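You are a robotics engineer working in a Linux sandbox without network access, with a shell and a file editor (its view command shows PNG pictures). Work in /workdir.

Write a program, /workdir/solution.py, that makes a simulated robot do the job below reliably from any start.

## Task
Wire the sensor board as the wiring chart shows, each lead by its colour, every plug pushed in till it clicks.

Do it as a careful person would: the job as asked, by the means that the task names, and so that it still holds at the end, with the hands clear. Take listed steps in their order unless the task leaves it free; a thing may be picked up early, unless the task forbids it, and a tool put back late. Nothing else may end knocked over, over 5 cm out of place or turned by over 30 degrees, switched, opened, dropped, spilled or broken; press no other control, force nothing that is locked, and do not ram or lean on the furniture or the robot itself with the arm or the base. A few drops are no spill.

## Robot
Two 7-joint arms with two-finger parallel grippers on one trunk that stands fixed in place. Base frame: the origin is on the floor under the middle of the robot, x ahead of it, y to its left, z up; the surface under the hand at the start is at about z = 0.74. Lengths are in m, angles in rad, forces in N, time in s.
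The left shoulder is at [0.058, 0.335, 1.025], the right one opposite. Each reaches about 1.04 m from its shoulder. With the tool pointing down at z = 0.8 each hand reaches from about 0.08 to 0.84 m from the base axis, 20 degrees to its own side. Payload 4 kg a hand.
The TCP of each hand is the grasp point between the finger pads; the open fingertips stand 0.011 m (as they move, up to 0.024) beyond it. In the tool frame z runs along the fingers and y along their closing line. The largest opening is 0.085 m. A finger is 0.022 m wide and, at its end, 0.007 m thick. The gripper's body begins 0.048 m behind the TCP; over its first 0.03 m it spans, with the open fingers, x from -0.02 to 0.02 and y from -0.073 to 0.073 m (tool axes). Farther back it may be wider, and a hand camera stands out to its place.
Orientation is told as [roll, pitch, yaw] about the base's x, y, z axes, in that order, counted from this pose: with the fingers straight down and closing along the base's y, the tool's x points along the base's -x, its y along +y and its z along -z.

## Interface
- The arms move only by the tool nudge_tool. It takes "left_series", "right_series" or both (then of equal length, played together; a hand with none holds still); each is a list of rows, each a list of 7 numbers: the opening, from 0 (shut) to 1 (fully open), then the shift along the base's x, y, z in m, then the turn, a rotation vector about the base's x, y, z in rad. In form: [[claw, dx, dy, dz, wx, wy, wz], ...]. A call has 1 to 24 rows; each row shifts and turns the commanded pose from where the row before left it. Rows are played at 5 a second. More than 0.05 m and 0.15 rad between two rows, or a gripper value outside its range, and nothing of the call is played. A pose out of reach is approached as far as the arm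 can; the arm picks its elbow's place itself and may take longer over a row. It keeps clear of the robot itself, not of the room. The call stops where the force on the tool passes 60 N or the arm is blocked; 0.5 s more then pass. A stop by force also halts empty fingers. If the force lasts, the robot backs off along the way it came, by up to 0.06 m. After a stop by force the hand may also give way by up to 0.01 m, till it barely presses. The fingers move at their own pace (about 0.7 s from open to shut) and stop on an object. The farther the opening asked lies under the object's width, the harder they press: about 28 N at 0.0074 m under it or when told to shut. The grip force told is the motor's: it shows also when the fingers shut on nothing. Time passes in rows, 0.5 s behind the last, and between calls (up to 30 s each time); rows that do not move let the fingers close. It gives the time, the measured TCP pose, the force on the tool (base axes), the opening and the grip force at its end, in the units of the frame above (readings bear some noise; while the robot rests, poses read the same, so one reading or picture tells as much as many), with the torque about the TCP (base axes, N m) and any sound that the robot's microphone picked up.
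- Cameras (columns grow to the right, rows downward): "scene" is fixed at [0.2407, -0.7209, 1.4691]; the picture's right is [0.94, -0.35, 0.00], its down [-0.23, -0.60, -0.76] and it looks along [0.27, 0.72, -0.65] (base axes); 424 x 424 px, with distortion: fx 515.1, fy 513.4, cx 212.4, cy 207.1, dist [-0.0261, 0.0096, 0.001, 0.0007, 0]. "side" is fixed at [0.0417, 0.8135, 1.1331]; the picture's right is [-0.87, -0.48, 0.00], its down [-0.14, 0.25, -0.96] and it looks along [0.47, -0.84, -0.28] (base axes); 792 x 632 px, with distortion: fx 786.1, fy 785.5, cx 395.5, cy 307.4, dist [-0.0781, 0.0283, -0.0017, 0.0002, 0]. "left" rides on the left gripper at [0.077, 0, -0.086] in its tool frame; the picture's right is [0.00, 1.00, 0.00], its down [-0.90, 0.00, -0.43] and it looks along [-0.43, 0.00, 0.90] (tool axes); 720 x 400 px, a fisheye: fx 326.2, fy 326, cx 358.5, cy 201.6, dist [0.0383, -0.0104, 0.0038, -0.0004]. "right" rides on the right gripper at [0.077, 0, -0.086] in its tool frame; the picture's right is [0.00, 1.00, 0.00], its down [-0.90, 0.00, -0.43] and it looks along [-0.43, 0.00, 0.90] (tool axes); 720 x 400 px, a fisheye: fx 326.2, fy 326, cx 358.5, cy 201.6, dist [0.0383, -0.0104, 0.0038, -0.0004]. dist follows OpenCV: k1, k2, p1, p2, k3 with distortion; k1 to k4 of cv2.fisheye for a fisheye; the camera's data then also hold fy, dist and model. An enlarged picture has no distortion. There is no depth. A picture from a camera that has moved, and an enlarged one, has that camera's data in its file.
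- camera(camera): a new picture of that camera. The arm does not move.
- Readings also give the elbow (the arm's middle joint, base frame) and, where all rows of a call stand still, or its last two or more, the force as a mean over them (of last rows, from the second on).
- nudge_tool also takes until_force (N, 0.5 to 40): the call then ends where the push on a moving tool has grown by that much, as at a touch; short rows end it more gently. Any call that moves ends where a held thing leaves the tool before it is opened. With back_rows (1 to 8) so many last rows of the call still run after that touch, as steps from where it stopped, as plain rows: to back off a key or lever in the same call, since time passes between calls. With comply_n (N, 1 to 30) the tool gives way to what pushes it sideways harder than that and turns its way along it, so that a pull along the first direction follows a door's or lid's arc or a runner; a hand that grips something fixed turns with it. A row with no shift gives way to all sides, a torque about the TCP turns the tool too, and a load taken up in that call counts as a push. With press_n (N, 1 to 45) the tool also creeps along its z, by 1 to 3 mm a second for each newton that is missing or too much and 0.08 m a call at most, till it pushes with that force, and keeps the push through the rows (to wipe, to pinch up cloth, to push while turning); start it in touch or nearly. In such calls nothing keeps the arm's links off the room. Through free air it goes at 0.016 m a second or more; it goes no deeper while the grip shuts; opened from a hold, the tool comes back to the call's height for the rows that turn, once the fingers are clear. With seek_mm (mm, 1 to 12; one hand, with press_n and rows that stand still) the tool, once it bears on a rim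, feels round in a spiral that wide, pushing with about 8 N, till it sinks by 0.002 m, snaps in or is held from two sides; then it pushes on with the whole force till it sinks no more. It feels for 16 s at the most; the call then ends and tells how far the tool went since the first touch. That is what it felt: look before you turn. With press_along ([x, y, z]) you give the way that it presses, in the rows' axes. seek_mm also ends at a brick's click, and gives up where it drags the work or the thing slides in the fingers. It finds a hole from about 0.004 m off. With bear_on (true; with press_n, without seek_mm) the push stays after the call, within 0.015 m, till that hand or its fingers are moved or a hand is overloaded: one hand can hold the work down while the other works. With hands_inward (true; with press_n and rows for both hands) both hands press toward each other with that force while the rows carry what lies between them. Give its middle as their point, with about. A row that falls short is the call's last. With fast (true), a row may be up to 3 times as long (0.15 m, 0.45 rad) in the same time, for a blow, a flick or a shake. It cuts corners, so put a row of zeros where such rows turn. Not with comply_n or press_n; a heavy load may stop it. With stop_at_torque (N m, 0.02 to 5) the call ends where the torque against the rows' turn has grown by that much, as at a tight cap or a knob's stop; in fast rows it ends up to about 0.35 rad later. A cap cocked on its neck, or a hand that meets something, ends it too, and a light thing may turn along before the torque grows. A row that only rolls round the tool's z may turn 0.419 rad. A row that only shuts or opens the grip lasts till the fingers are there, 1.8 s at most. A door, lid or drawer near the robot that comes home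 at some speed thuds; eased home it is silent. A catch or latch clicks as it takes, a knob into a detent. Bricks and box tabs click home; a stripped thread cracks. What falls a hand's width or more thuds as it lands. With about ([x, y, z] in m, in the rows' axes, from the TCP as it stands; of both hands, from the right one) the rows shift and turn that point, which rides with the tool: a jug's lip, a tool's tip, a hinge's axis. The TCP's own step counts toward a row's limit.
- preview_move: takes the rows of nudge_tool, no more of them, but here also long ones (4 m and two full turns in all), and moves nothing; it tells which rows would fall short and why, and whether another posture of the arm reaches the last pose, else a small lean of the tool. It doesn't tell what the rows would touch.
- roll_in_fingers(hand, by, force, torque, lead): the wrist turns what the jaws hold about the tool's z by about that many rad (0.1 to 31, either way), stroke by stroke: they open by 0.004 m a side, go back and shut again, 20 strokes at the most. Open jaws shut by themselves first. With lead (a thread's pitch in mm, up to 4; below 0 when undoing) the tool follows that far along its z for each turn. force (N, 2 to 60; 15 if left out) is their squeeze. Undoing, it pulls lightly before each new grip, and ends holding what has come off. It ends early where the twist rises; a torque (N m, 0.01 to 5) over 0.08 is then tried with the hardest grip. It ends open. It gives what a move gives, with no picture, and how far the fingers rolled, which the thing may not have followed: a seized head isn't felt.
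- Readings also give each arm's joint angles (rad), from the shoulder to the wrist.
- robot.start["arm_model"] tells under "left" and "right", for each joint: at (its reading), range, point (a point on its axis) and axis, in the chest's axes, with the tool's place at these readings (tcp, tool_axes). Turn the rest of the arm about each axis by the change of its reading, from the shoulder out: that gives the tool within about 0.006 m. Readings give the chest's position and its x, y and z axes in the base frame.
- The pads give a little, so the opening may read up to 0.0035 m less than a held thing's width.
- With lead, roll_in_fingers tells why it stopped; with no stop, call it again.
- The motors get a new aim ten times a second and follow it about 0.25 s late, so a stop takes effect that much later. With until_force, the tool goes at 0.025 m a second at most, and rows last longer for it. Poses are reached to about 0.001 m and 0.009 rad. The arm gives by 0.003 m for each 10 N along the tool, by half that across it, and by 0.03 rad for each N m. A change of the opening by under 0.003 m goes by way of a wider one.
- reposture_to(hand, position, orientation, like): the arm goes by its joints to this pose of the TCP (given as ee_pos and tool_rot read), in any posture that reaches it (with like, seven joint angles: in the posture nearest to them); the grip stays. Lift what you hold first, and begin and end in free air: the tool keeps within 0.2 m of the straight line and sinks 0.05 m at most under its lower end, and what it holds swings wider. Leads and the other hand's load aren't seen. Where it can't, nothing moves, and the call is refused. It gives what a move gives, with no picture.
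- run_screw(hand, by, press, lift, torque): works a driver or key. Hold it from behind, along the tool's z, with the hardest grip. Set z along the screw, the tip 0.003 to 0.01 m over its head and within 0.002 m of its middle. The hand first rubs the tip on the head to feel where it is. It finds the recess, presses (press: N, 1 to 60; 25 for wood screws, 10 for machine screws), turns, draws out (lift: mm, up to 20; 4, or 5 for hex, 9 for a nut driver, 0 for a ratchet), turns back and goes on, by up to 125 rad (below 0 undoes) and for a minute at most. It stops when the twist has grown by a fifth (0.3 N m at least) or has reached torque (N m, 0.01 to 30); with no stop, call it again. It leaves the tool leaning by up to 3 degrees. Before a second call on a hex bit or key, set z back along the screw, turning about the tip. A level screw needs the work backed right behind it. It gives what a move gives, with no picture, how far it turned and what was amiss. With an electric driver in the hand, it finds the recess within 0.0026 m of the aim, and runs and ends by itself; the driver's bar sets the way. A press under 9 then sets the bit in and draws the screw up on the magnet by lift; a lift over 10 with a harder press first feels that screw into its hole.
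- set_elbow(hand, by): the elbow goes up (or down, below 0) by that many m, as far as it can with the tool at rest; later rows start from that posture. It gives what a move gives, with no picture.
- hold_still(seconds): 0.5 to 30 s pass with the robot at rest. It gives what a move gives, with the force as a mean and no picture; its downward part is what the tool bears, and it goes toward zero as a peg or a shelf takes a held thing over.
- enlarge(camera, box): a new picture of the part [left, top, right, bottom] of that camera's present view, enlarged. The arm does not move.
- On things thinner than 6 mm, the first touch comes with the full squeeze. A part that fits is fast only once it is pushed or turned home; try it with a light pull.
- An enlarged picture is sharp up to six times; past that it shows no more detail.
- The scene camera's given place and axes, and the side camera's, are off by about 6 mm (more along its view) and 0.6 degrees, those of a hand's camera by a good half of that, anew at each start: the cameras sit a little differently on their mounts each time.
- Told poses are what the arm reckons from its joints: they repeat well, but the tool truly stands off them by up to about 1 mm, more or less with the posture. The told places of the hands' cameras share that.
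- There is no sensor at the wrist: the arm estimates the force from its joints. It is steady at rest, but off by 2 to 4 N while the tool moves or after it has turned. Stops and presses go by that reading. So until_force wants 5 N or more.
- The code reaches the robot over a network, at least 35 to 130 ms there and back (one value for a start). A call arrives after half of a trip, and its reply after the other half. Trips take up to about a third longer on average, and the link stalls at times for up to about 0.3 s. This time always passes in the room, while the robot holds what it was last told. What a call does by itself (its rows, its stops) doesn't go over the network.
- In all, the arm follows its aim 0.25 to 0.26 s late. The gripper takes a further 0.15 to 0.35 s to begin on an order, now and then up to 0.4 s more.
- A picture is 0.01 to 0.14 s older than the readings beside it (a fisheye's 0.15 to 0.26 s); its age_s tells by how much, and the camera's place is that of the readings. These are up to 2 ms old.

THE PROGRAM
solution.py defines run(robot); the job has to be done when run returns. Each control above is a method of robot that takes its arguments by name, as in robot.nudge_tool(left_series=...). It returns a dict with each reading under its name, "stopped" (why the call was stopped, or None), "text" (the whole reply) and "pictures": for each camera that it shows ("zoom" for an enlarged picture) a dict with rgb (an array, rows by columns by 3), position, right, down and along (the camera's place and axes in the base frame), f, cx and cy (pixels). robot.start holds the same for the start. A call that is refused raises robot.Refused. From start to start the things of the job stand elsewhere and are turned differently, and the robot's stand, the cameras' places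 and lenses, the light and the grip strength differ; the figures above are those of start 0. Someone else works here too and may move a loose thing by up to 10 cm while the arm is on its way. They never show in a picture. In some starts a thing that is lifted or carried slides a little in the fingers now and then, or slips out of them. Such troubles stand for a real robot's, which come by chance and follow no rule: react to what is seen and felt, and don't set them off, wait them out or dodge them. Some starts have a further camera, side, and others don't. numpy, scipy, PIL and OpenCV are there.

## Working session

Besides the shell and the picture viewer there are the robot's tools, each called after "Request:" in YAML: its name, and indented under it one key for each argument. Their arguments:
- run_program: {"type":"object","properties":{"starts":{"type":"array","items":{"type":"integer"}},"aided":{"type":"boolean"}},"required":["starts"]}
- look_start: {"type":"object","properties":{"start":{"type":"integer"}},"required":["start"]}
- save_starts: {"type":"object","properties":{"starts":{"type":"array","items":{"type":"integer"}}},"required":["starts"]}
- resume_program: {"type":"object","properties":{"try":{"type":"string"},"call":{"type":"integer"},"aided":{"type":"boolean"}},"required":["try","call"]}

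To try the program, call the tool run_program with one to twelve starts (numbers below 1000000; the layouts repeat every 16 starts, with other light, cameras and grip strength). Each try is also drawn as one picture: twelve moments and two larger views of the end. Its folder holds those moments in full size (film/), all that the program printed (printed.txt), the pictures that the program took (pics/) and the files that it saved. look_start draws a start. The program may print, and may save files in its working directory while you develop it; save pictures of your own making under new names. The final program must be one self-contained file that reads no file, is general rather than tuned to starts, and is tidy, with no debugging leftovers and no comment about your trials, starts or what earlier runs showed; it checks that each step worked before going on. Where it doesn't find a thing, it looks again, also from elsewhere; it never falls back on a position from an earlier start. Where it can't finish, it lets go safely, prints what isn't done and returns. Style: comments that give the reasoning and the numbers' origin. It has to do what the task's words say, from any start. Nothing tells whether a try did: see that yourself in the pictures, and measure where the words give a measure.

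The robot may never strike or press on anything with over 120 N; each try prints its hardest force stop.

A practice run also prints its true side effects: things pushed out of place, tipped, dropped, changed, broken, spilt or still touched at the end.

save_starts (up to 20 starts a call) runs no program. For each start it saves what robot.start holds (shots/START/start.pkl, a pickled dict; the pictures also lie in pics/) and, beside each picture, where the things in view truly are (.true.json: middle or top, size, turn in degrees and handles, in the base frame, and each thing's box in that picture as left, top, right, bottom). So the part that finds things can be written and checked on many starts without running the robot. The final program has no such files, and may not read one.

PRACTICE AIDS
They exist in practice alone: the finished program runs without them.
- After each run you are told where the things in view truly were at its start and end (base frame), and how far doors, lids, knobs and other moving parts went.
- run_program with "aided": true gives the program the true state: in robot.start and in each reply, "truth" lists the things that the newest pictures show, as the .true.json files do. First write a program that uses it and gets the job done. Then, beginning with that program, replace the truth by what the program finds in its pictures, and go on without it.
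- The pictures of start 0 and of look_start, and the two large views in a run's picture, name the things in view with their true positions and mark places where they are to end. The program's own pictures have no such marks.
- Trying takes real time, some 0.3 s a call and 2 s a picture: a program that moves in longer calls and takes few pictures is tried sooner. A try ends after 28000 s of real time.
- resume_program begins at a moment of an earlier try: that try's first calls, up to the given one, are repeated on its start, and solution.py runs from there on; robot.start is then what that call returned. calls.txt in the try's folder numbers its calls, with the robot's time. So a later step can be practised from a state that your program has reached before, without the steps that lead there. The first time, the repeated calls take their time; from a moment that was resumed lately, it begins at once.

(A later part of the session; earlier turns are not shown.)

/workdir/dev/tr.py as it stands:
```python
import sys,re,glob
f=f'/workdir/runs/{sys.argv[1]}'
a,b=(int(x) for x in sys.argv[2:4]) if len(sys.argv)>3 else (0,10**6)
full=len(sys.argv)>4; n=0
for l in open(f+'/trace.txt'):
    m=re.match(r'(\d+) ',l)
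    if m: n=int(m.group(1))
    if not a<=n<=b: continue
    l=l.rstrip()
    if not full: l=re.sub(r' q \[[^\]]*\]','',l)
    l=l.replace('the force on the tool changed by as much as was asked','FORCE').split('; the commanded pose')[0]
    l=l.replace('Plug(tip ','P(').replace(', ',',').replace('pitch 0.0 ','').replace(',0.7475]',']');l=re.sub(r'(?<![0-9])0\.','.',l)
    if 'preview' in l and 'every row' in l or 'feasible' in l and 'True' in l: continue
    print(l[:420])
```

```bash
cd /workdir; grep -n "heard" runs/015_start*/trace.txt | grep -v "heard: snap " | sed 's/ q \[[^]]*\]//' | cut -c1-200; python3 dev/tr.py 015_start5 296 330 | grep -v previe | cut -c1-170; ls runs/015_start5/film | tail -4
```

```text
runs/015_start10/trace.txt:183:122 nudge r t244 [0.6395, -0.0344, 0.8101] [-0.01, -0.17, -0.02] F [-18.1, -5.4, 2.3] op 0.0147 heard: snap
runs/015_start10/trace.txt:427:288 nudge r t554 [0.4409, -0.3525, 0.7695] [-0.0, -0.18, 1.8] F [0.4, -1.7, -0.4] op 0.0088 heard: pop stops so far: 1
runs/015_start10/trace.txt:428:289 nudge r t556 [0.4189, -0.3648, 0.8961] [0.01, -0.18, 1.79] F [0.1, -2.3, -3.1] op 0.0088 heard: pop stops so far: 1
runs/015_start11/trace.txt:371:255 nudge l t473 [0.3682, 0.1101, 1.0645] [-0.0, -0.0, 0.0] F [4.0, -4.7, -1.9] op 0.0851 heard: thud
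runs/015_start5/trace.txt:331:226 nudge l t430 [0.468, 0.1613, 1.0647] [0.0, -0.0, -0.0] F [2.3, 2.2, -2.6] op 0.0853 heard: thud
runs/015_start6/trace.txt:129:86 nudge r t181 [0.505, -0.031, 0.8489] [0.0, -0.2, -0.85] F [0.7, -3.2, 3.2] op 0.0 heard: thud stopped in row 9 (right hand): the held thing left the tool; the commande
runs/015_start6/trace.txt:375:256 nudge r t479 [0.3667, -0.1607, 1.0636] [-0.0, 0.0, 0.0] F [-2.5, 0.4, 1.4] op 0.0851 heard: thud
runs/015_start7/trace.txt:304:203 nudge l t376 [0.4891, 0.2723, 0.8241] [0.01, -0.2, 0.02] F [-0.8, 0.6, 0.1] op 0.0143 heard: pop
runs/015_start8/trace.txt:352:243 nudge l t463 [0.6867, -0.1315, 0.8131] [-0.2, -0.22, 0.04] F [-19.2, 7.5, 1.3] op 0.0145 heard: snap
296 nudge r t560 [.4838,-.1098,.8203] [.0,-.19,-1.78] F [1.1,-1.3,-2.1] op .0359
297 enlarge r
   > fit_lying_plug  = P([.4769,-.1465] yaw -101 sc 1.00)
   > clutter ooo
298 nudge r t562 [.4838,-.1098,.8205] [.0,-.19,-1.78] F [1.2,-1.4,-2.2] op .0221
299 nudge r t563 [.4842,-.1089,.7892] [-.0,-.19,-1.77] F [2.5,-1.8,-2.0] op .0221
300 nudge r t565 [.4839,-.1101,.7658] [.0,-.19,-1.77] F [-.7,.1,1.8] op .0221
## squeeze [right,lead 6,H([.484,-.113] yaw -101 s .034)]
301 nudge r t566 [.4839,-.1098,.766] [.0,-.19,-1.77] F [-.6,.8,2.0] op .0145
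302 nudge r t572 [.6126,-.0856,.8227] [-.0,-.19,-.01] F [-2.7,2.6,2.1] op .0145
303 enlarge r
   > fit_held_plug  = P([.65,-.0859,.8043] yaw -2 pitch .4 sc .86)
   > sockets [(-.6,-.6,.93)]
304 nudge r t574 [.6672,-.0856,.8074] [-.0,-.18,.02] F [-3.2,3.5,2.9] op .0145
305 nudge r t576 [.6838,-.085,.808] [-.0,-.17,.02] F [.0,.7,-2.8] op .0145 heard: snap stopped in row 9 (right hand): FORCE
PRINT lead 6: clicked into port 6.
306 nudge r t577 [.6836,-.0863,.8089] [.0,-.18,.02] F [1.5,-.1,-2.3] op .0212
307 nudge r t579 [.655,-.0863,.9379] [.0,-.18,.02] F [1.2,.1,-2.8] op .0212
## check_seated []
308 nudge r t583 [.3198,-.5601,1.0997] [.0,.0,.0] F [1.2,-.2,-1.5] op .0853
309 nudge l t586 [.6258,.2904,.9121] [.0,-.42,-.0] F [-.6,1.8,1.6] op .0853
310 enlarge l
   > sockets []
311 enlarge l
   > sockets []
312 nudge l t588 [.6261,.0007,.9134] [.0,-.42,-.0] F [-3.1,1.2,-.4] op .0853
313 enlarge l
   > sockets []
314 enlarge l
   > sockets []
315 enlarge l
   > sockets []
316 enlarge l
   > sockets []
317 enlarge l
   > sockets []
318 nudge l t593 [.3194,.5596,1.0985] [-.01,-.0,.0] F [1.5,-1.2,2.4] op .0853
319 nudge r t596 [.6241,-.2898,.9132] [.0,-.42,-.01] F [.3,-1.7,-.2] op .0853
320 enlarge r
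   > sockets []
321 enlarge r
   > sockets []
322 enlarge r
   > sockets []
## recover []
323 nudge r t598 [.5838,-.2895,1.0388] [.0,-.42,-.01] F [1.5,-.5,-1.5] op .0853
324 nudge r t601 [.3207,-.56,1.1] [.0,-.01,.01] F [2.8,.8,-1.1] op .0853
PRINT All leads are plugged in.
08_323s.png
09_403s.png
10_501s.png
11_601s.png
```

```bash
cd /workdir; ls; ls src runs; wc -l src/*
```

```text
__pycache__
dev
old
pics
runs
shots
solution.py
src
start0
tmp
runs:
002_start0
003_start0
004_start0
006_start0
007_start0
007_start10
007_start7
008_start0
009_start0
010_start1
010_start2
010_start3
010_start4
010_start5
010_start6
010_start8
010_start9
011_start11
011_start12
011_start13
011_start14
011_start15
011_start16
011_start23
011_start26
012_start0
013_start0
013_start1
013_start14
013_start3
014_start14
014_start2
014_start3
014_start4
015_start10
015_start11
015_start12
015_start5
015_start6
015_start7
015_start8
015_start9

src:
a_head.py
b_view.py
c_board.py
d_plug.py
e_table.py
f_arms.py
g_grip.py
h_survey.py
i_job.py
  115 src/a_head.py
  137 src/b_view.py
  207 src/c_board.py
  168 src/d_plug.py
  231 src/e_table.py
  183 src/f_arms.py
  103 src/g_grip.py
  109 src/h_survey.py
  456 src/i_job.py
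 1709 total
```

```bash
cd /workdir; cat src/a_head.py src/i_job.py
```

```text
"""Wire the sensor board as its chart shows.

The program calibrates both hand cameras on the robot's own finger pads, finds
the sockets, reads the chart and the device labels, and then plugs in one lead
after the other. Each plug is gripped from above, measured in the fingers, set
before its socket and pushed in until it clicks. Lengths are in m, angles in
rad, forces in N; all places are in the base frame unless a comment says else.
"""
import re
from collections import Counter, namedtuple
from functools import partial

import cv2
import numpy as np
from scipy import ndimage
from scipy.optimize import least_squares, linear_sum_assignment, minimize
from scipy.sparse.csgraph import dijkstra
from scipy.spatial.transform import Rotation

HANDS = ("left", "right")
SIDE = {"left": 1.0, "right": -1.0}
UP = np.array([0.0, 0.0, 1.0])

# The robot, from its description.
TABLE_Z = 0.74
MAX_OPENING = 0.085
TOOL_DOWN = np.diag([-1.0, 1.0, -1.0])
CAMERA_IN_TOOL = np.array([0.077, 0.0, -0.086])
FINGER_HALF_WIDTH = 0.011
FINGER_THICKNESS = 0.007

# The parts, measured in enlarged pictures. A plug, counted from its tip: black
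# nose to 11 mm, steel collar to 22 mm, then the coloured body and its boot.
PLUG_RADIUS = 0.0075
CABLE_RADIUS = 0.0022
PLUG_PROFILE = ((0.022, 0.0072), (0.043, 0.0072), (0.046, 0.0042), (0.055, 0.0032))
PLUG_LENGTH = PLUG_PROFILE[-1][0]
BODY_AT = 0.033
LYING_Z = TABLE_Z + PLUG_RADIUS
CABLE_Z = TABLE_Z + CABLE_RADIUS
# The shortest cable, boot to boot. It holds its plug out for about 70 mm.
CABLE_LENGTH = 0.54
STIFF_LENGTH = PLUG_LENGTH + 0.07
# All sockets lie in one upright plane, 50 mm over the table.
SOCKET_Z = TABLE_Z + 0.05
SEATED_DEPTH = 0.014
PORT_PITCH = 0.034
PORT_COUNT = 6
# The rail carries devices from 0.15 to 0.42 m on both sides of the block.
DEVICES_AT = 0.29
# The chart stands roughly this far behind the block and this high.
CHART_BEHIND = 0.2
CHART_Z = TABLE_Z + 0.16

# A hue in degrees, and how far from it a pixel's hue may be.
Colour = namedtuple("Colour", "hue spread")
Lead = namedtuple("Lead", "name colour sockets")
Plug = namedtuple("Plug", "tip axis score")
# A place to take hold of a lead; axis and slack lead along it to the plug's tip,
# and gap is how high over the table the fingertips stay.
Handle = namedtuple("Handle", "point axis radius slack gap")

BLOCK_YELLOW = Colour(47.0, 12.0)


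class Setback(Exception):
    """A step did not work; the job can go on after a new look."""


class GiveUp(Exception):
    """The job cannot go on."""


def unit(v):
    v = np.asarray(v, float)
    return v / np.linalg.norm(v, axis=-1, keepdims=True)


def heading(yaw, pitch=0.0):
    return np.array([np.cos(yaw) * np.cos(pitch), np.sin(yaw) * np.cos(pitch), np.sin(pitch)])


def yaw_of(v):
    return float(np.arctan2(v[1], v[0]))


def excess(value):
    return np.maximum(value, 0.0)


def wrap(angle):
    return (angle + np.pi) % (2 * np.pi) - np.pi


def frame(axis):
    """Rows: the axis, the level direction to its left, and the one above it."""
    left = unit(np.cross(UP, axis))
    return np.array([axis, left, np.cross(axis, left)])


def grid(*ranges):
    return np.stack(np.meshgrid(*ranges, indexing="ij"), -1).reshape(-1, len(ranges))


def disc(diameter):
    return cv2.getStructuringElement(cv2.MORPH_ELLIPSE, (diameter | 1, diameter | 1))


def blobs(mask, least_area):
    """The (column, row) pixels of each connected patch, the largest first."""
    count, labels, stats, _ = cv2.connectedComponentsWithStats(mask.astype(np.uint8))
    large = [i for i in range(1, count) if stats[i, cv2.CC_STAT_AREA] >= least_area]
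    large.sort(key=lambda i: -stats[i, cv2.CC_STAT_AREA])
    return [np.argwhere(labels == i)[:, ::-1].astype(float) for i in large]



# ---------------------------------------------------------------- the job

# Ten plugs need ten steps; the rest is for clearing the way and for setbacks.
MOST_STEPS = 80
# A plugged cable lies in a loop that reaches this far from the board.
LOOP_DEPTH = 0.27
# A latch takes at about 13 N, and the force reading may be off by 8 N.
PUSH = 22.0
# Camera places for the overview, as (before the board, to the hand's side). From
# 0.41 m up each shows half the table from its front edge to the rail.
LOOKOUTS = ((0.32, 0.16), (0.28, 0.24), (0.3, 0.15))


class Job:
    """Looks over the table, does the most fitting step, and looks again. A step
    either plugs one plug in or shifts one to where it can be gripped."""

    def __init__(self, arms, survey):
        self.arms, self.board, self.leads, self.sockets = arms, survey.board, survey.leads, survey.sockets
        self.table = None
        # For each socket that holds its plug: the hand and the pose that clicked it home.
        self.plugged = {}
        self.suspects = []
        self.holding = {}
        # As (lead, place): where a step was begun in vain, and where no plug was after all.
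        self.balked, self.phantoms = [], []
        # Steps since a lead's last plug went in, and setbacks in a row.
        self.detours = Counter()
        self.setbacks = 0

    def free_sockets(self, lead):
        return [name for name in lead.sockets if name not in self.plugged]

    def seated(self, lead=None):
        return [self.sockets[name] for name in self.plugged if lead is None or name in lead.sockets]

    def anchor(self, lead):
        """Where the cable leaves the lead's seated plug, if it has one."""
        for socket in self.seated(lead):
            return socket - (PLUG_LENGTH - SEATED_DEPTH) * self.board.inward
        return None

    # ---- looking

    def look_over(self):
        """After a setback the table is seen from elsewhere."""
        arms, board, views = self.arms, self.board, []
        front, aside = LOOKOUTS[self.setbacks % len(LOOKOUTS)]
        for hand in sorted(HANDS, key=lambda h: SIDE[h] * board.leftward(arms.pose(h)[0])):
            arms.flip(hand)
            place = board.point(front, aside * SIDE[hand], TABLE_Z + 0.41)
            arms.move(hand, camera_pose(place, tool_rot(board.yaw)), opening=MAX_OPENING, settle=True)
            views.append(arms.look(hand))
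        self.table = Table(views, board, {lead: self.seated(lead) for lead in self.leads}, self.phantoms)

    def check_seated(self):
        """Look closely at the block and at each side's devices, and forget the plugs
        that have come out. If more were heard to pop, one is loose in its socket."""
        arms, board, before = self.arms, self.board, len(self.plugged)
        for left in (DEVICES_AT, 0.0, -DEVICES_AT):
            near = [(lead, name) for lead in self.leads for name in lead.sockets if name in self.plugged
                    and abs(board.leftward(self.sockets[name]) - left) <= DEVICES_AT / 2]
            hand = HANDS[int(board.point(0, left, 0)[1] < 0)]
            if near:
                look_at_face(arms, hand, board, left)
            for lead, name in near:
                if not shows_seated(arms.zoom(hand, self.sockets[name], 150), board, lead, self.sockets[name]):
                    print(f"{lead.name}: has come out of {name}.")
                    del self.plugged[name]
        if arms.heard("pop") > before - len(self.plugged):
            self.suspects = list(self.plugged)

    def push_home(self, name):
        """Take a seated plug again and push. The grip is 6 mm farther back than
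        before, so that the fingers stay off the board if the plug gives way."""
        arms, board = self.arms, self.board
        hand, (tcp, rot) = self.plugged[name]
        pose = tcp - 0.006 * board.inward, rot
        arms.park(other(hand))
        arms.move(hand, raised(pose, 0.14), raised(pose, 0.055))
        self.descend(hand, pose, NARROW)
        arms.grip(hand, 0.0)
        if arms.width(hand) < 0.011:
            del self.plugged[name]
        else:
            arms.feel(hand, SEATED_DEPTH * board.inward, PUSH)
        if name not in self.plugged or arms.heard("snap", "click"):
            self.suspects = []
        self.let_go(hand)

    # ---- choosing; a cost of 1 is about the bother of one more step

    def lead_cost(self, lead):
        """A begun lead is finished first. Then comes the lead nearest the board,
        unless its loop would come to lie on other leads' plugs."""
        board, plugs = self.board, self.table.plugs
        if len(self.free_sockets(lead)) == 1:
            return self.detours[lead] - 3
        right, left = sorted(board.leftward(self.sockets[name]) for name in lead.sockets)
        covered = sum(excess(LOOP_DEPTH - board.front(plug.tip)) for each in self.leads if each is not lead
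                      for plug in plugs[each] if right - 0.04 < board.leftward(body_of(plug)) < left + 0.04)
        nearest = min((board.front(body_of(plug)) for plug in plugs[lead]), default=0.2)
        return self.detours[lead] + 30 * nearest + 9 * covered

    def twin_cost(self, plug, twin, name=None, lead=None):
        """A pull on one plug of a folded lead swings the other away from it. So
        the plug nearer the rail, or nearer the table's edge, is taken first."""
        board = self.board
        front, twin_front = board.front(body_of(plug)), board.front(body_of(twin))
        cost = 0.8 * (abs(front - 0.17) < abs(twin_front - 0.17))
        if name is not None:
            # The plug on the lead's left goes to the left socket, or the cable crosses itself.
            on_left = (plug.tip - twin.tip) @ frame(plug.axis)[1] > 0
            cost += 0.5 * (on_left != (name == max(lead.sockets, key=lambda s: board.leftward(self.sockets[s]))))
            # A seated plug would bar the hand's way to a twin that lies under it.
            cost += 0.7 * (twin_front < 0.09 and abs(board.leftward(body_of(twin)) - board.leftward(self.sockets[name])) < 0.05)
        return cost

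    def doubt(self, lead, point):
        return sum(each is lead and np.linalg.norm(place - point) < 0.02 for each, place in self.balked)

    def choices(self, lead):
        """(cost, step) for all that may be done for this lead. A step returns
        False if it proves out of reach before it begins."""
        free = self.free_sockets(lead)
        loose = self.table.plugs[lead]
        # Shifting grows dearer each time, so that a doubtful grip gets its close look in the end.
        shift_cost = 1.8 + 0.4 * self.detours[lead]
        if len(loose) < len(free):
            yield shift_cost + 1, partial(self.shift, lead, None)
        for plug in loose:
            twins = [p for p in loose if p is not plug]
            yield shift_cost + sum(self.twin_cost(plug, twin) for twin in twins), partial(self.shift, lead, plug)
            way = way_in(self.board, self.seated(), handle_on(plug, GRIPS_AT[0]))
            if way is None:
                continue
            poses, handle = way
            held = into_tool(plug_at(handle), poses[-1])
            crowded = not any(self.table.access(lead, handle_on(plug, at)) for at in GRIPS_AT)
            for name in free:
                cost = 2 * crowded + 3 * self.doubt(lead, body_of(plug))
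                cost += sum(self.twin_cost(plug, twin, name, lead) for twin in twins)
                for hand in HANDS:
                    roll = self.roll_for(hand, held, self.sockets[name])
                    home = holding_pose(held, self.sockets[name], self.board.yaw, roll)
                    effort = max(strain(hand, poses[0]), strain(hand, poses[-1])) + strain(hand, home) + 2 * abs(roll)
                    if effort < 4:
                        nearness = 0.1 * abs(self.sockets[name][1] - SIDE[hand] * SHOULDER[1])
                        yield cost + 0.5 * effort + nearness, partial(self.plug_in, hand, lead, plug, name)

    def roll_for(self, hand, held, socket):
        """The plug is round, so the hand may lean about it toward its own
        shoulder; this brings far sockets within comfortable reach."""
        for roll in np.arange(0, 0.41, 0.1) * -SIDE[hand]:
            if strain(hand, holding_pose(held, socket, self.board.yaw, roll)) < 0.5:
                break
        return roll

    # ---- taking hold

    def hover(self, hand, lead, pose, handle):
        """From 55 mm over the grip, and 36 mm open, the camera sees where the fingers
        will land. Things may have been moved since the overview, so only this
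        picture is trusted."""
        self.balked.append((lead, handle.point))
        self.arms.move(hand, raised(pose, 0.14), raised(pose, 0.055), opening=0.036, settle=True)
        return self.arms.zoom(hand, handle.point, 220)

    def measure(self, lead, plug, view):
        measured = fit_lying_plug(view, lead.colour, plug)
        if measured is None:
            self.phantoms.append((lead, body_of(plug)))
            raise Setback(f"no plug of {lead.name} is plainly there")
        return measured

    def clearest(self, lead, handles, view):
        """The first of the handles that the fingers can take deepest."""
        open_ones = [handle for handle in (self.table.access(lead, each, view) for each in handles) if handle]
        if not open_ones:
            raise Setback(f"{lead.name} has no room for the fingers there")
        return min(open_ones, key=lambda handle: handle.gap)

    def descend(self, hand, pose, opening, spare=0.0):
        """Ending 2.5 mm short, or that much (spare) more, does no harm."""
        arms = self.arms
        arms.grip(hand, opening)
        arms.move(hand, raised(pose, 0.022), step=0.015)
        stopped = arms.feel(hand, pose[0] - arms.pose(hand)[0], 12.0, 0.005)
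        short = arms.pose(hand)[0][2] - pose[0][2]
        if short > 0.0025 + spare:
            raise Setback("the fingers met something on their way down")
        if stopped and spare:
            arms.move(hand, raised(arms.pose(hand), 0.0006))

    def squeeze(self, hand, lead, handle):
        """Pads give up to 3.5 mm: a plug reads 14 to 15 mm, a cable 1 to 5."""
        self.arms.grip(hand, 0.0)
        width = self.arms.width(hand)
        if not -0.0035 < width - 2 * handle.radius < 0.0012:
            raise Setback(f"the fingers shut to {1000 * width:.1f} mm on {lead.name}")
        self.holding[hand] = lead

    def let_go(self, hand):
        """Open by 3 mm a side, which keeps off the next port's plug, and draw back."""
        arms = self.arms
        if arms.opening[hand] < NARROW:
            arms.grip(hand, arms.width(hand) + 0.0065)
        self.holding.pop(hand, None)
        tcp, rot = arms.pose(hand)
        clear = tcp - 0.05 * rot[:, 2]
        arms.move(hand, (clear, rot), (clear - 0.02 * self.board.inward + 0.08 * UP, rot), step=0.025)

    # ---- plugging in

    def way_to_socket(self, hand, held, grip, socket):
        """From the grip to 60 mm before the socket and 15 mm over it, where the
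        camera sees the socket beyond the plug's nose."""
        board, roll = self.board, self.roll_for(hand, held, socket)
        over = holding_pose(held, socket - 0.075 * board.inward + 0.045 * UP, board.yaw, roll)
        before = holding_pose(held, socket - 0.06 * board.inward + 0.015 * UP, board.yaw, roll)
        way = [raised(grip, 0.08)]
        # Turning swings the stiff cable out behind, so near the table's edge the turn waits.
        start, end = board.front(grip[0]), board.front(over[0])
        if start > 0.21:
            way.append((way[0][0] + (over[0] - way[0][0]) * (start - 0.19) / (start - end), grip[1]))
        return way + [over, before]

    def plug_in(self, hand, lead, plug, name):
        arms, board, socket = self.arms, self.board, self.sockets[name]
        first = handle_on(plug, GRIPS_AT[0])
        poses, handle = way_in(board, self.seated(), first)
        held = into_tool(plug_at(handle), poses[-1])
        pushed = holding_pose(held, socket + 0.025 * board.inward, board.yaw, self.roll_for(hand, held, socket))
        arms.park(other(hand))
        if not arms.can_reach(hand, raised(poses[0], 0.14), *poses, *self.way_to_socket(hand, held, poses[-1], socket), pushed):
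            return False
        view = self.hover(hand, lead, poses[0], first)
        plug = self.measure(lead, plug, view)
        way = way_in(board, self.seated(), self.clearest(lead, [handle_on(plug, at) for at in GRIPS_AT], view))
        if way is None:
            raise Setback(f"a plug of {lead.name} lies too near the board")
        poses, handle = way
        if len(poses) == 1:
            self.descend(hand, poses[0], opening_for(handle), spare_for(handle))
        else:
            self.descend(hand, poses[0], NARROW)
            arms.grip(hand, CAGE)
            arms.move(hand, *poses[1:], step=0.008, turn=0.08)
        self.squeeze(hand, lead, handle)
        self.insert(hand, lead, name, into_tool(plug_at(handle), arms.pose(hand)))
        self.plugged[name] = hand, arms.pose(hand)
        self.balked, self.phantoms = ([entry for entry in each if entry[0] is not lead] for each in (self.balked, self.phantoms))
        self.detours[lead] = 0
        print(f"{lead.name}: clicked into {name}.")
        self.let_go(hand)
        return True

    def insert(self, hand, lead, name, held):
        arms, board, socket = self.arms, self.board, self.sockets[name]
        arms.move(hand, *self.way_to_socket(hand, held, arms.pose(hand), socket), step=0.028, turn=0.12, settle=True)
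        aim = socket
        # A socket forgives about 1.7 mm. The nose's height is what one camera tells
        # least well, so after two misses the aim goes higher, then lower.
        for higher in (0.0, 0.0, 0.0014, -0.0014):
            pose = arms.pose(hand)
            guess = out_of_tool(held, pose)
            view = arms.zoom(hand, guess.tip - 0.012 * board.inward, 150)
            # The plug may have slid or tipped in the fingers, or be gone.
            plug = fit_held_plug(view, lead.colour, guess)
            if arms.width(hand) < 0.011 or plug.score < 0.5:
                raise Setback(f"the plug of {lead.name} is not squarely in the fingers")
            held = into_tool(plug, pose)
            # Seen in the same picture as the plug, the socket shares the camera's error.
            aim = next((point for point, _ in find_sockets(view, board, socket, 0.005, 0.005)), aim)
            roll = self.roll_for(hand, held, socket)

            def at(front, up=0.0):
                return holding_pose(held, aim - front * board.inward + (higher + up) * UP, board.yaw, roll)

            if clearance(board, [], at(-SEATED_DEPTH), CAGE) < 0.001:
                raise Setback(f"the plug of {lead.name} is held so that the hand would meet the board")
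            arms.move(hand, at(0.02, 0.012), at(0.005), step=0.012)
            arms.heard("snap", "click")
            arms.feel(hand, at(-2 * SEATED_DEPTH)[0] - arms.pose(hand)[0], PUSH)
            if arms.heard("snap", "click"):
                return
            arms.move(hand, at(0.02), at(0.06, 0.015), step=0.012, settle=True)
        raise Setback(f"the plug of {lead.name} did not click into {name}")

    # ---- shifting a plug that is covered, crowded, out of reach or over the edge

    def shift(self, lead, plug):
        arms, board, table = self.arms, self.board, self.table
        handles, end = table.handles(lead, plug, self.anchor(lead))
        options = [(8 * handle.slack + 1.5 * self.doubt(lead, handle.point) + 0.3 * (facing < 0)
                    + strain(hand, pinch(handle, facing)), handle, facing, hand)
                   for handle in handles for facing in (1, -1) for hand in HANDS]
        for _, handle, facing, hand in sorted(options, key=lambda option: option[0]):
            pose = pinch(handle, facing)
            if (strain(hand, pose) < 2 and clearance(board, self.seated(), pose, opening_for(handle)) > 0.006
                    and table.access(lead, handle)):
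                arms.park(other(hand))
                if arms.can_reach(hand, raised(pose, 0.14), pose):
                    break
        else:
            return False
        view = self.hover(hand, lead, pose, handle)
        if handle.radius == PLUG_RADIUS:
            near = [handle_on(self.measure(lead, plug, view), handle.slack)]
        else:
            near = cable_handles_near(view, lead, handle)
        near = [each for each in near if clearance(board, self.seated(), pinch(each, facing), opening_for(each)) > 0.002]
        handle = self.clearest(lead, near, view)
        self.descend(hand, pinch(handle, facing), opening_for(handle), spare_for(handle))
        self.squeeze(hand, lead, handle)
        self.lay_down(hand, lead, handle, end, partial(pinch, facing=facing))
        print(f"{lead.name}: shifted by a hold {1000 * handle.slack:.0f} mm from its tip.")
        return True

    def resting_spots(self, lead, handle, end, lift):
        """Where to lay the handle so that its plug comes to lie in the open, best first."""
        board, steps = self.board, np.arange(-0.26, 0.27, 0.02)
        trailing = handle.slack > STIFF_LENGTH
        moves = grid(steps, steps, [0.0] if trailing else np.arange(-1.5, 1.6, 0.3))
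        shifts, yaws = moves * [1, 1, 0], yaw_of(handle.axis) + moves[:, 2]
        spots, facing = handle.point + shifts, np.c_[np.cos(yaws), np.sin(yaws), 0 * yaws]
        cost = 4 * np.linalg.norm(shifts, axis=1) + 0.5 * np.abs(moves[:, 2])
        if trailing:
            # On a long tail the plug only follows once the cable is taut, straight toward the hand.
            tails = (end - spots) * [1, 1, 0] + 1e-6
            axes = unit(tails)
            cost += 40 * excess(handle.slack + 0.05 - np.linalg.norm(tails, axis=1))
        else:
            # A cable that is pushed back springs forward again.
            axes = facing
            cost += 3 * excess(-shifts @ handle.axis)
        along = np.array([0.005, BODY_AT, PLUG_LENGTH])[:, None, None]
        plug = spots + (handle.slack - along) * axes
        room = self.table.room(np.vstack([plug, [spots]]))
        # The fingers want 30 mm round the plug, the hand 100 mm to the board.
        cost += 40 * excess(0.03 - room).sum(0) + 15 * (excess(0.1 - board.front(plug)) + excess(board.front(plug) - 0.26)).sum(0)
        able = [hand for hand in HANDS for name in self.free_sockets(lead)
                if strain_at(hand, self.sockets[name] + 0.32 * UP - 0.09 * board.inward, board.yaw) < 1] or HANDS
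        wrists = plug[1] + 0.32 * UP - 0.06 * axes
        cost += np.min([strain_at(hand, wrists, np.arctan2(axes[:, 1], axes[:, 0])) for hand in able], 0)
        allowed = (board.front(spots) > 0.07) & (board.front(spots) < 0.29) & (np.abs(board.leftward(spots)) < 0.45)
        anchor = self.anchor(lead)
        if anchor is not None:
            # A seated plug pops out at 12 N, so its cable keeps 50 mm of slack.
            reach = max(CABLE_LENGTH + PLUG_LENGTH - handle.slack - 0.05, np.linalg.norm(handle.point - anchor))
            allowed &= np.linalg.norm(spots + lift * UP - anchor, axis=1) < reach
        return [handle._replace(point=spots[i], axis=facing[i]) for i in np.argsort(cost) if allowed[i]]

    def lay_down(self, hand, lead, handle, end, pose_for):
        """Carry the handle to a good spot, high enough that its plug clears other leads."""
        arms = self.arms
        lift = min(0.06 + 0.5 * excess(handle.slack - PLUG_LENGTH), 0.16)
        start = [pose_for(handle)]
        # Drawn back by its cable, a plug slips out from under what lies on it.
        for back in (0.06, 0.03) if handle.radius < PLUG_RADIUS else ():
            drawn = start[0][0] - back * handle.axis + 0.01 * UP, start[0][1]
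            if self.board.front(drawn[0]) < 0.32 and clearance(self.board, self.seated(), drawn, 0.0) > 0.005:
                start = [drawn]
                break
        up = raised(start[0], lift)
        way = [up, raised(pose_for(handle), 0.02)]
        for spot in self.resting_spots(lead, handle, end, lift)[:200]:
            pose = pose_for(spot)
            # The last part of a long tail is laid down on the move, so that it stays straight.
            over = up[0] + (raised(pose, lift)[0] - up[0]) * (0.6 if handle.slack > STIFF_LENGTH else 1.0), pose[1]
            if (strain(hand, pose) < 1.5 and clearance(self.board, self.seated(), pose, NARROW) > 0.01
                    and abs(tool_angles(hand, pose[1])[0] - tool_angles(hand, up[1])[0]) < 2
                    and arms.can_reach(hand, up, over, pose)):
                way = [up, over, raised(pose, 0.02)]
                break
        if handle.radius < PLUG_RADIUS:
            way = start + way
        arms.move(hand, *way, step=0.018, turn=0.1)
        arms.feel(hand, -0.018 * UP, 10.0)
        self.let_go(hand)

    def recover(self):
        """After a setback: lay down what is still held, and lift the hands clear."""
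        arms, board = self.arms, self.board
        for hand in HANDS:
            tcp, rot = arms.pose(hand)
            lead = self.holding.pop(hand, None)
            if lead is not None and arms.width(hand) > 0.001 and tcp[2] > TABLE_Z + 0.04:
                tcp = tcp - excess(0.12 - board.front(tcp)) * board.inward
                arms.move(hand, (tcp, rot), step=0.015)
                handle = Handle(np.r_[tcp[:2], LYING_Z], heading(tool_angles(hand, rot)[0]), PLUG_RADIUS, GRIPS_AT[0], LOW_GAP)
                self.lay_down(hand, lead, handle, None, plug_grip)
            elif tcp[2] < TABLE_Z + 0.2:
                self.let_go(hand)

    # ---- the whole

    def advance(self):
        """Look over the table and do the cheapest step that is within reach."""
        self.look_over()
        choices = [(self.lead_cost(lead) + cost, lead, step) for lead in self.leads if self.free_sockets(lead)
                   for cost, step in self.choices(lead)]
        for _, lead, step in sorted(choices, key=lambda choice: choice[0]):
            self.detours[lead] += 1
            if step():
                return
            self.detours[lead] -= 1
        raise Setback("no loose plug or cable is seen within reach")

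    def wire(self):
        """True once every plug has clicked and is seen in its socket."""
        for _ in range(MOST_STEPS):
            try:
                if self.setbacks:
                    self.recover()
                if self.suspects:
                    self.push_home(self.suspects.pop())
                elif self.arms.sounds["pop"] or len(self.plugged) == len(self.sockets):
                    self.check_seated()
                    if len(self.plugged) == len(self.sockets) and not self.suspects:
                        return True
                else:
                    self.advance()
                self.setbacks = 0
            except (Setback, self.arms.robot.Refused) as setback:
                print(f"Setback: {setback}.")
                self.setbacks += 1
        return False

    def withdraw(self):
        """Leave nothing in the fingers, and both hands well clear of the work."""
        for action in (self.recover, *(partial(self.arms.park, hand) for hand in HANDS)):
            try:
                action()
            except (Setback, self.arms.robot.Refused) as trouble:
                print(f"While withdrawing: {trouble}.")


def run(robot):
    arms = Arms(robot)
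    survey = Survey(arms)
    try:
        survey.make()
    except (GiveUp, Setback, robot.Refused) as trouble:
        print(f"Nothing is wired: {trouble}.")
        return
    job = Job(arms, survey)
    done = job.wire()
    job.withdraw()
    if done:
        print("All leads are plugged in.")
    else:
        missing = [name for name in job.sockets if name not in job.plugged]
        print("Not done: " + ", ".join(missing or ["the last check of the plugs"]) + ".")
```

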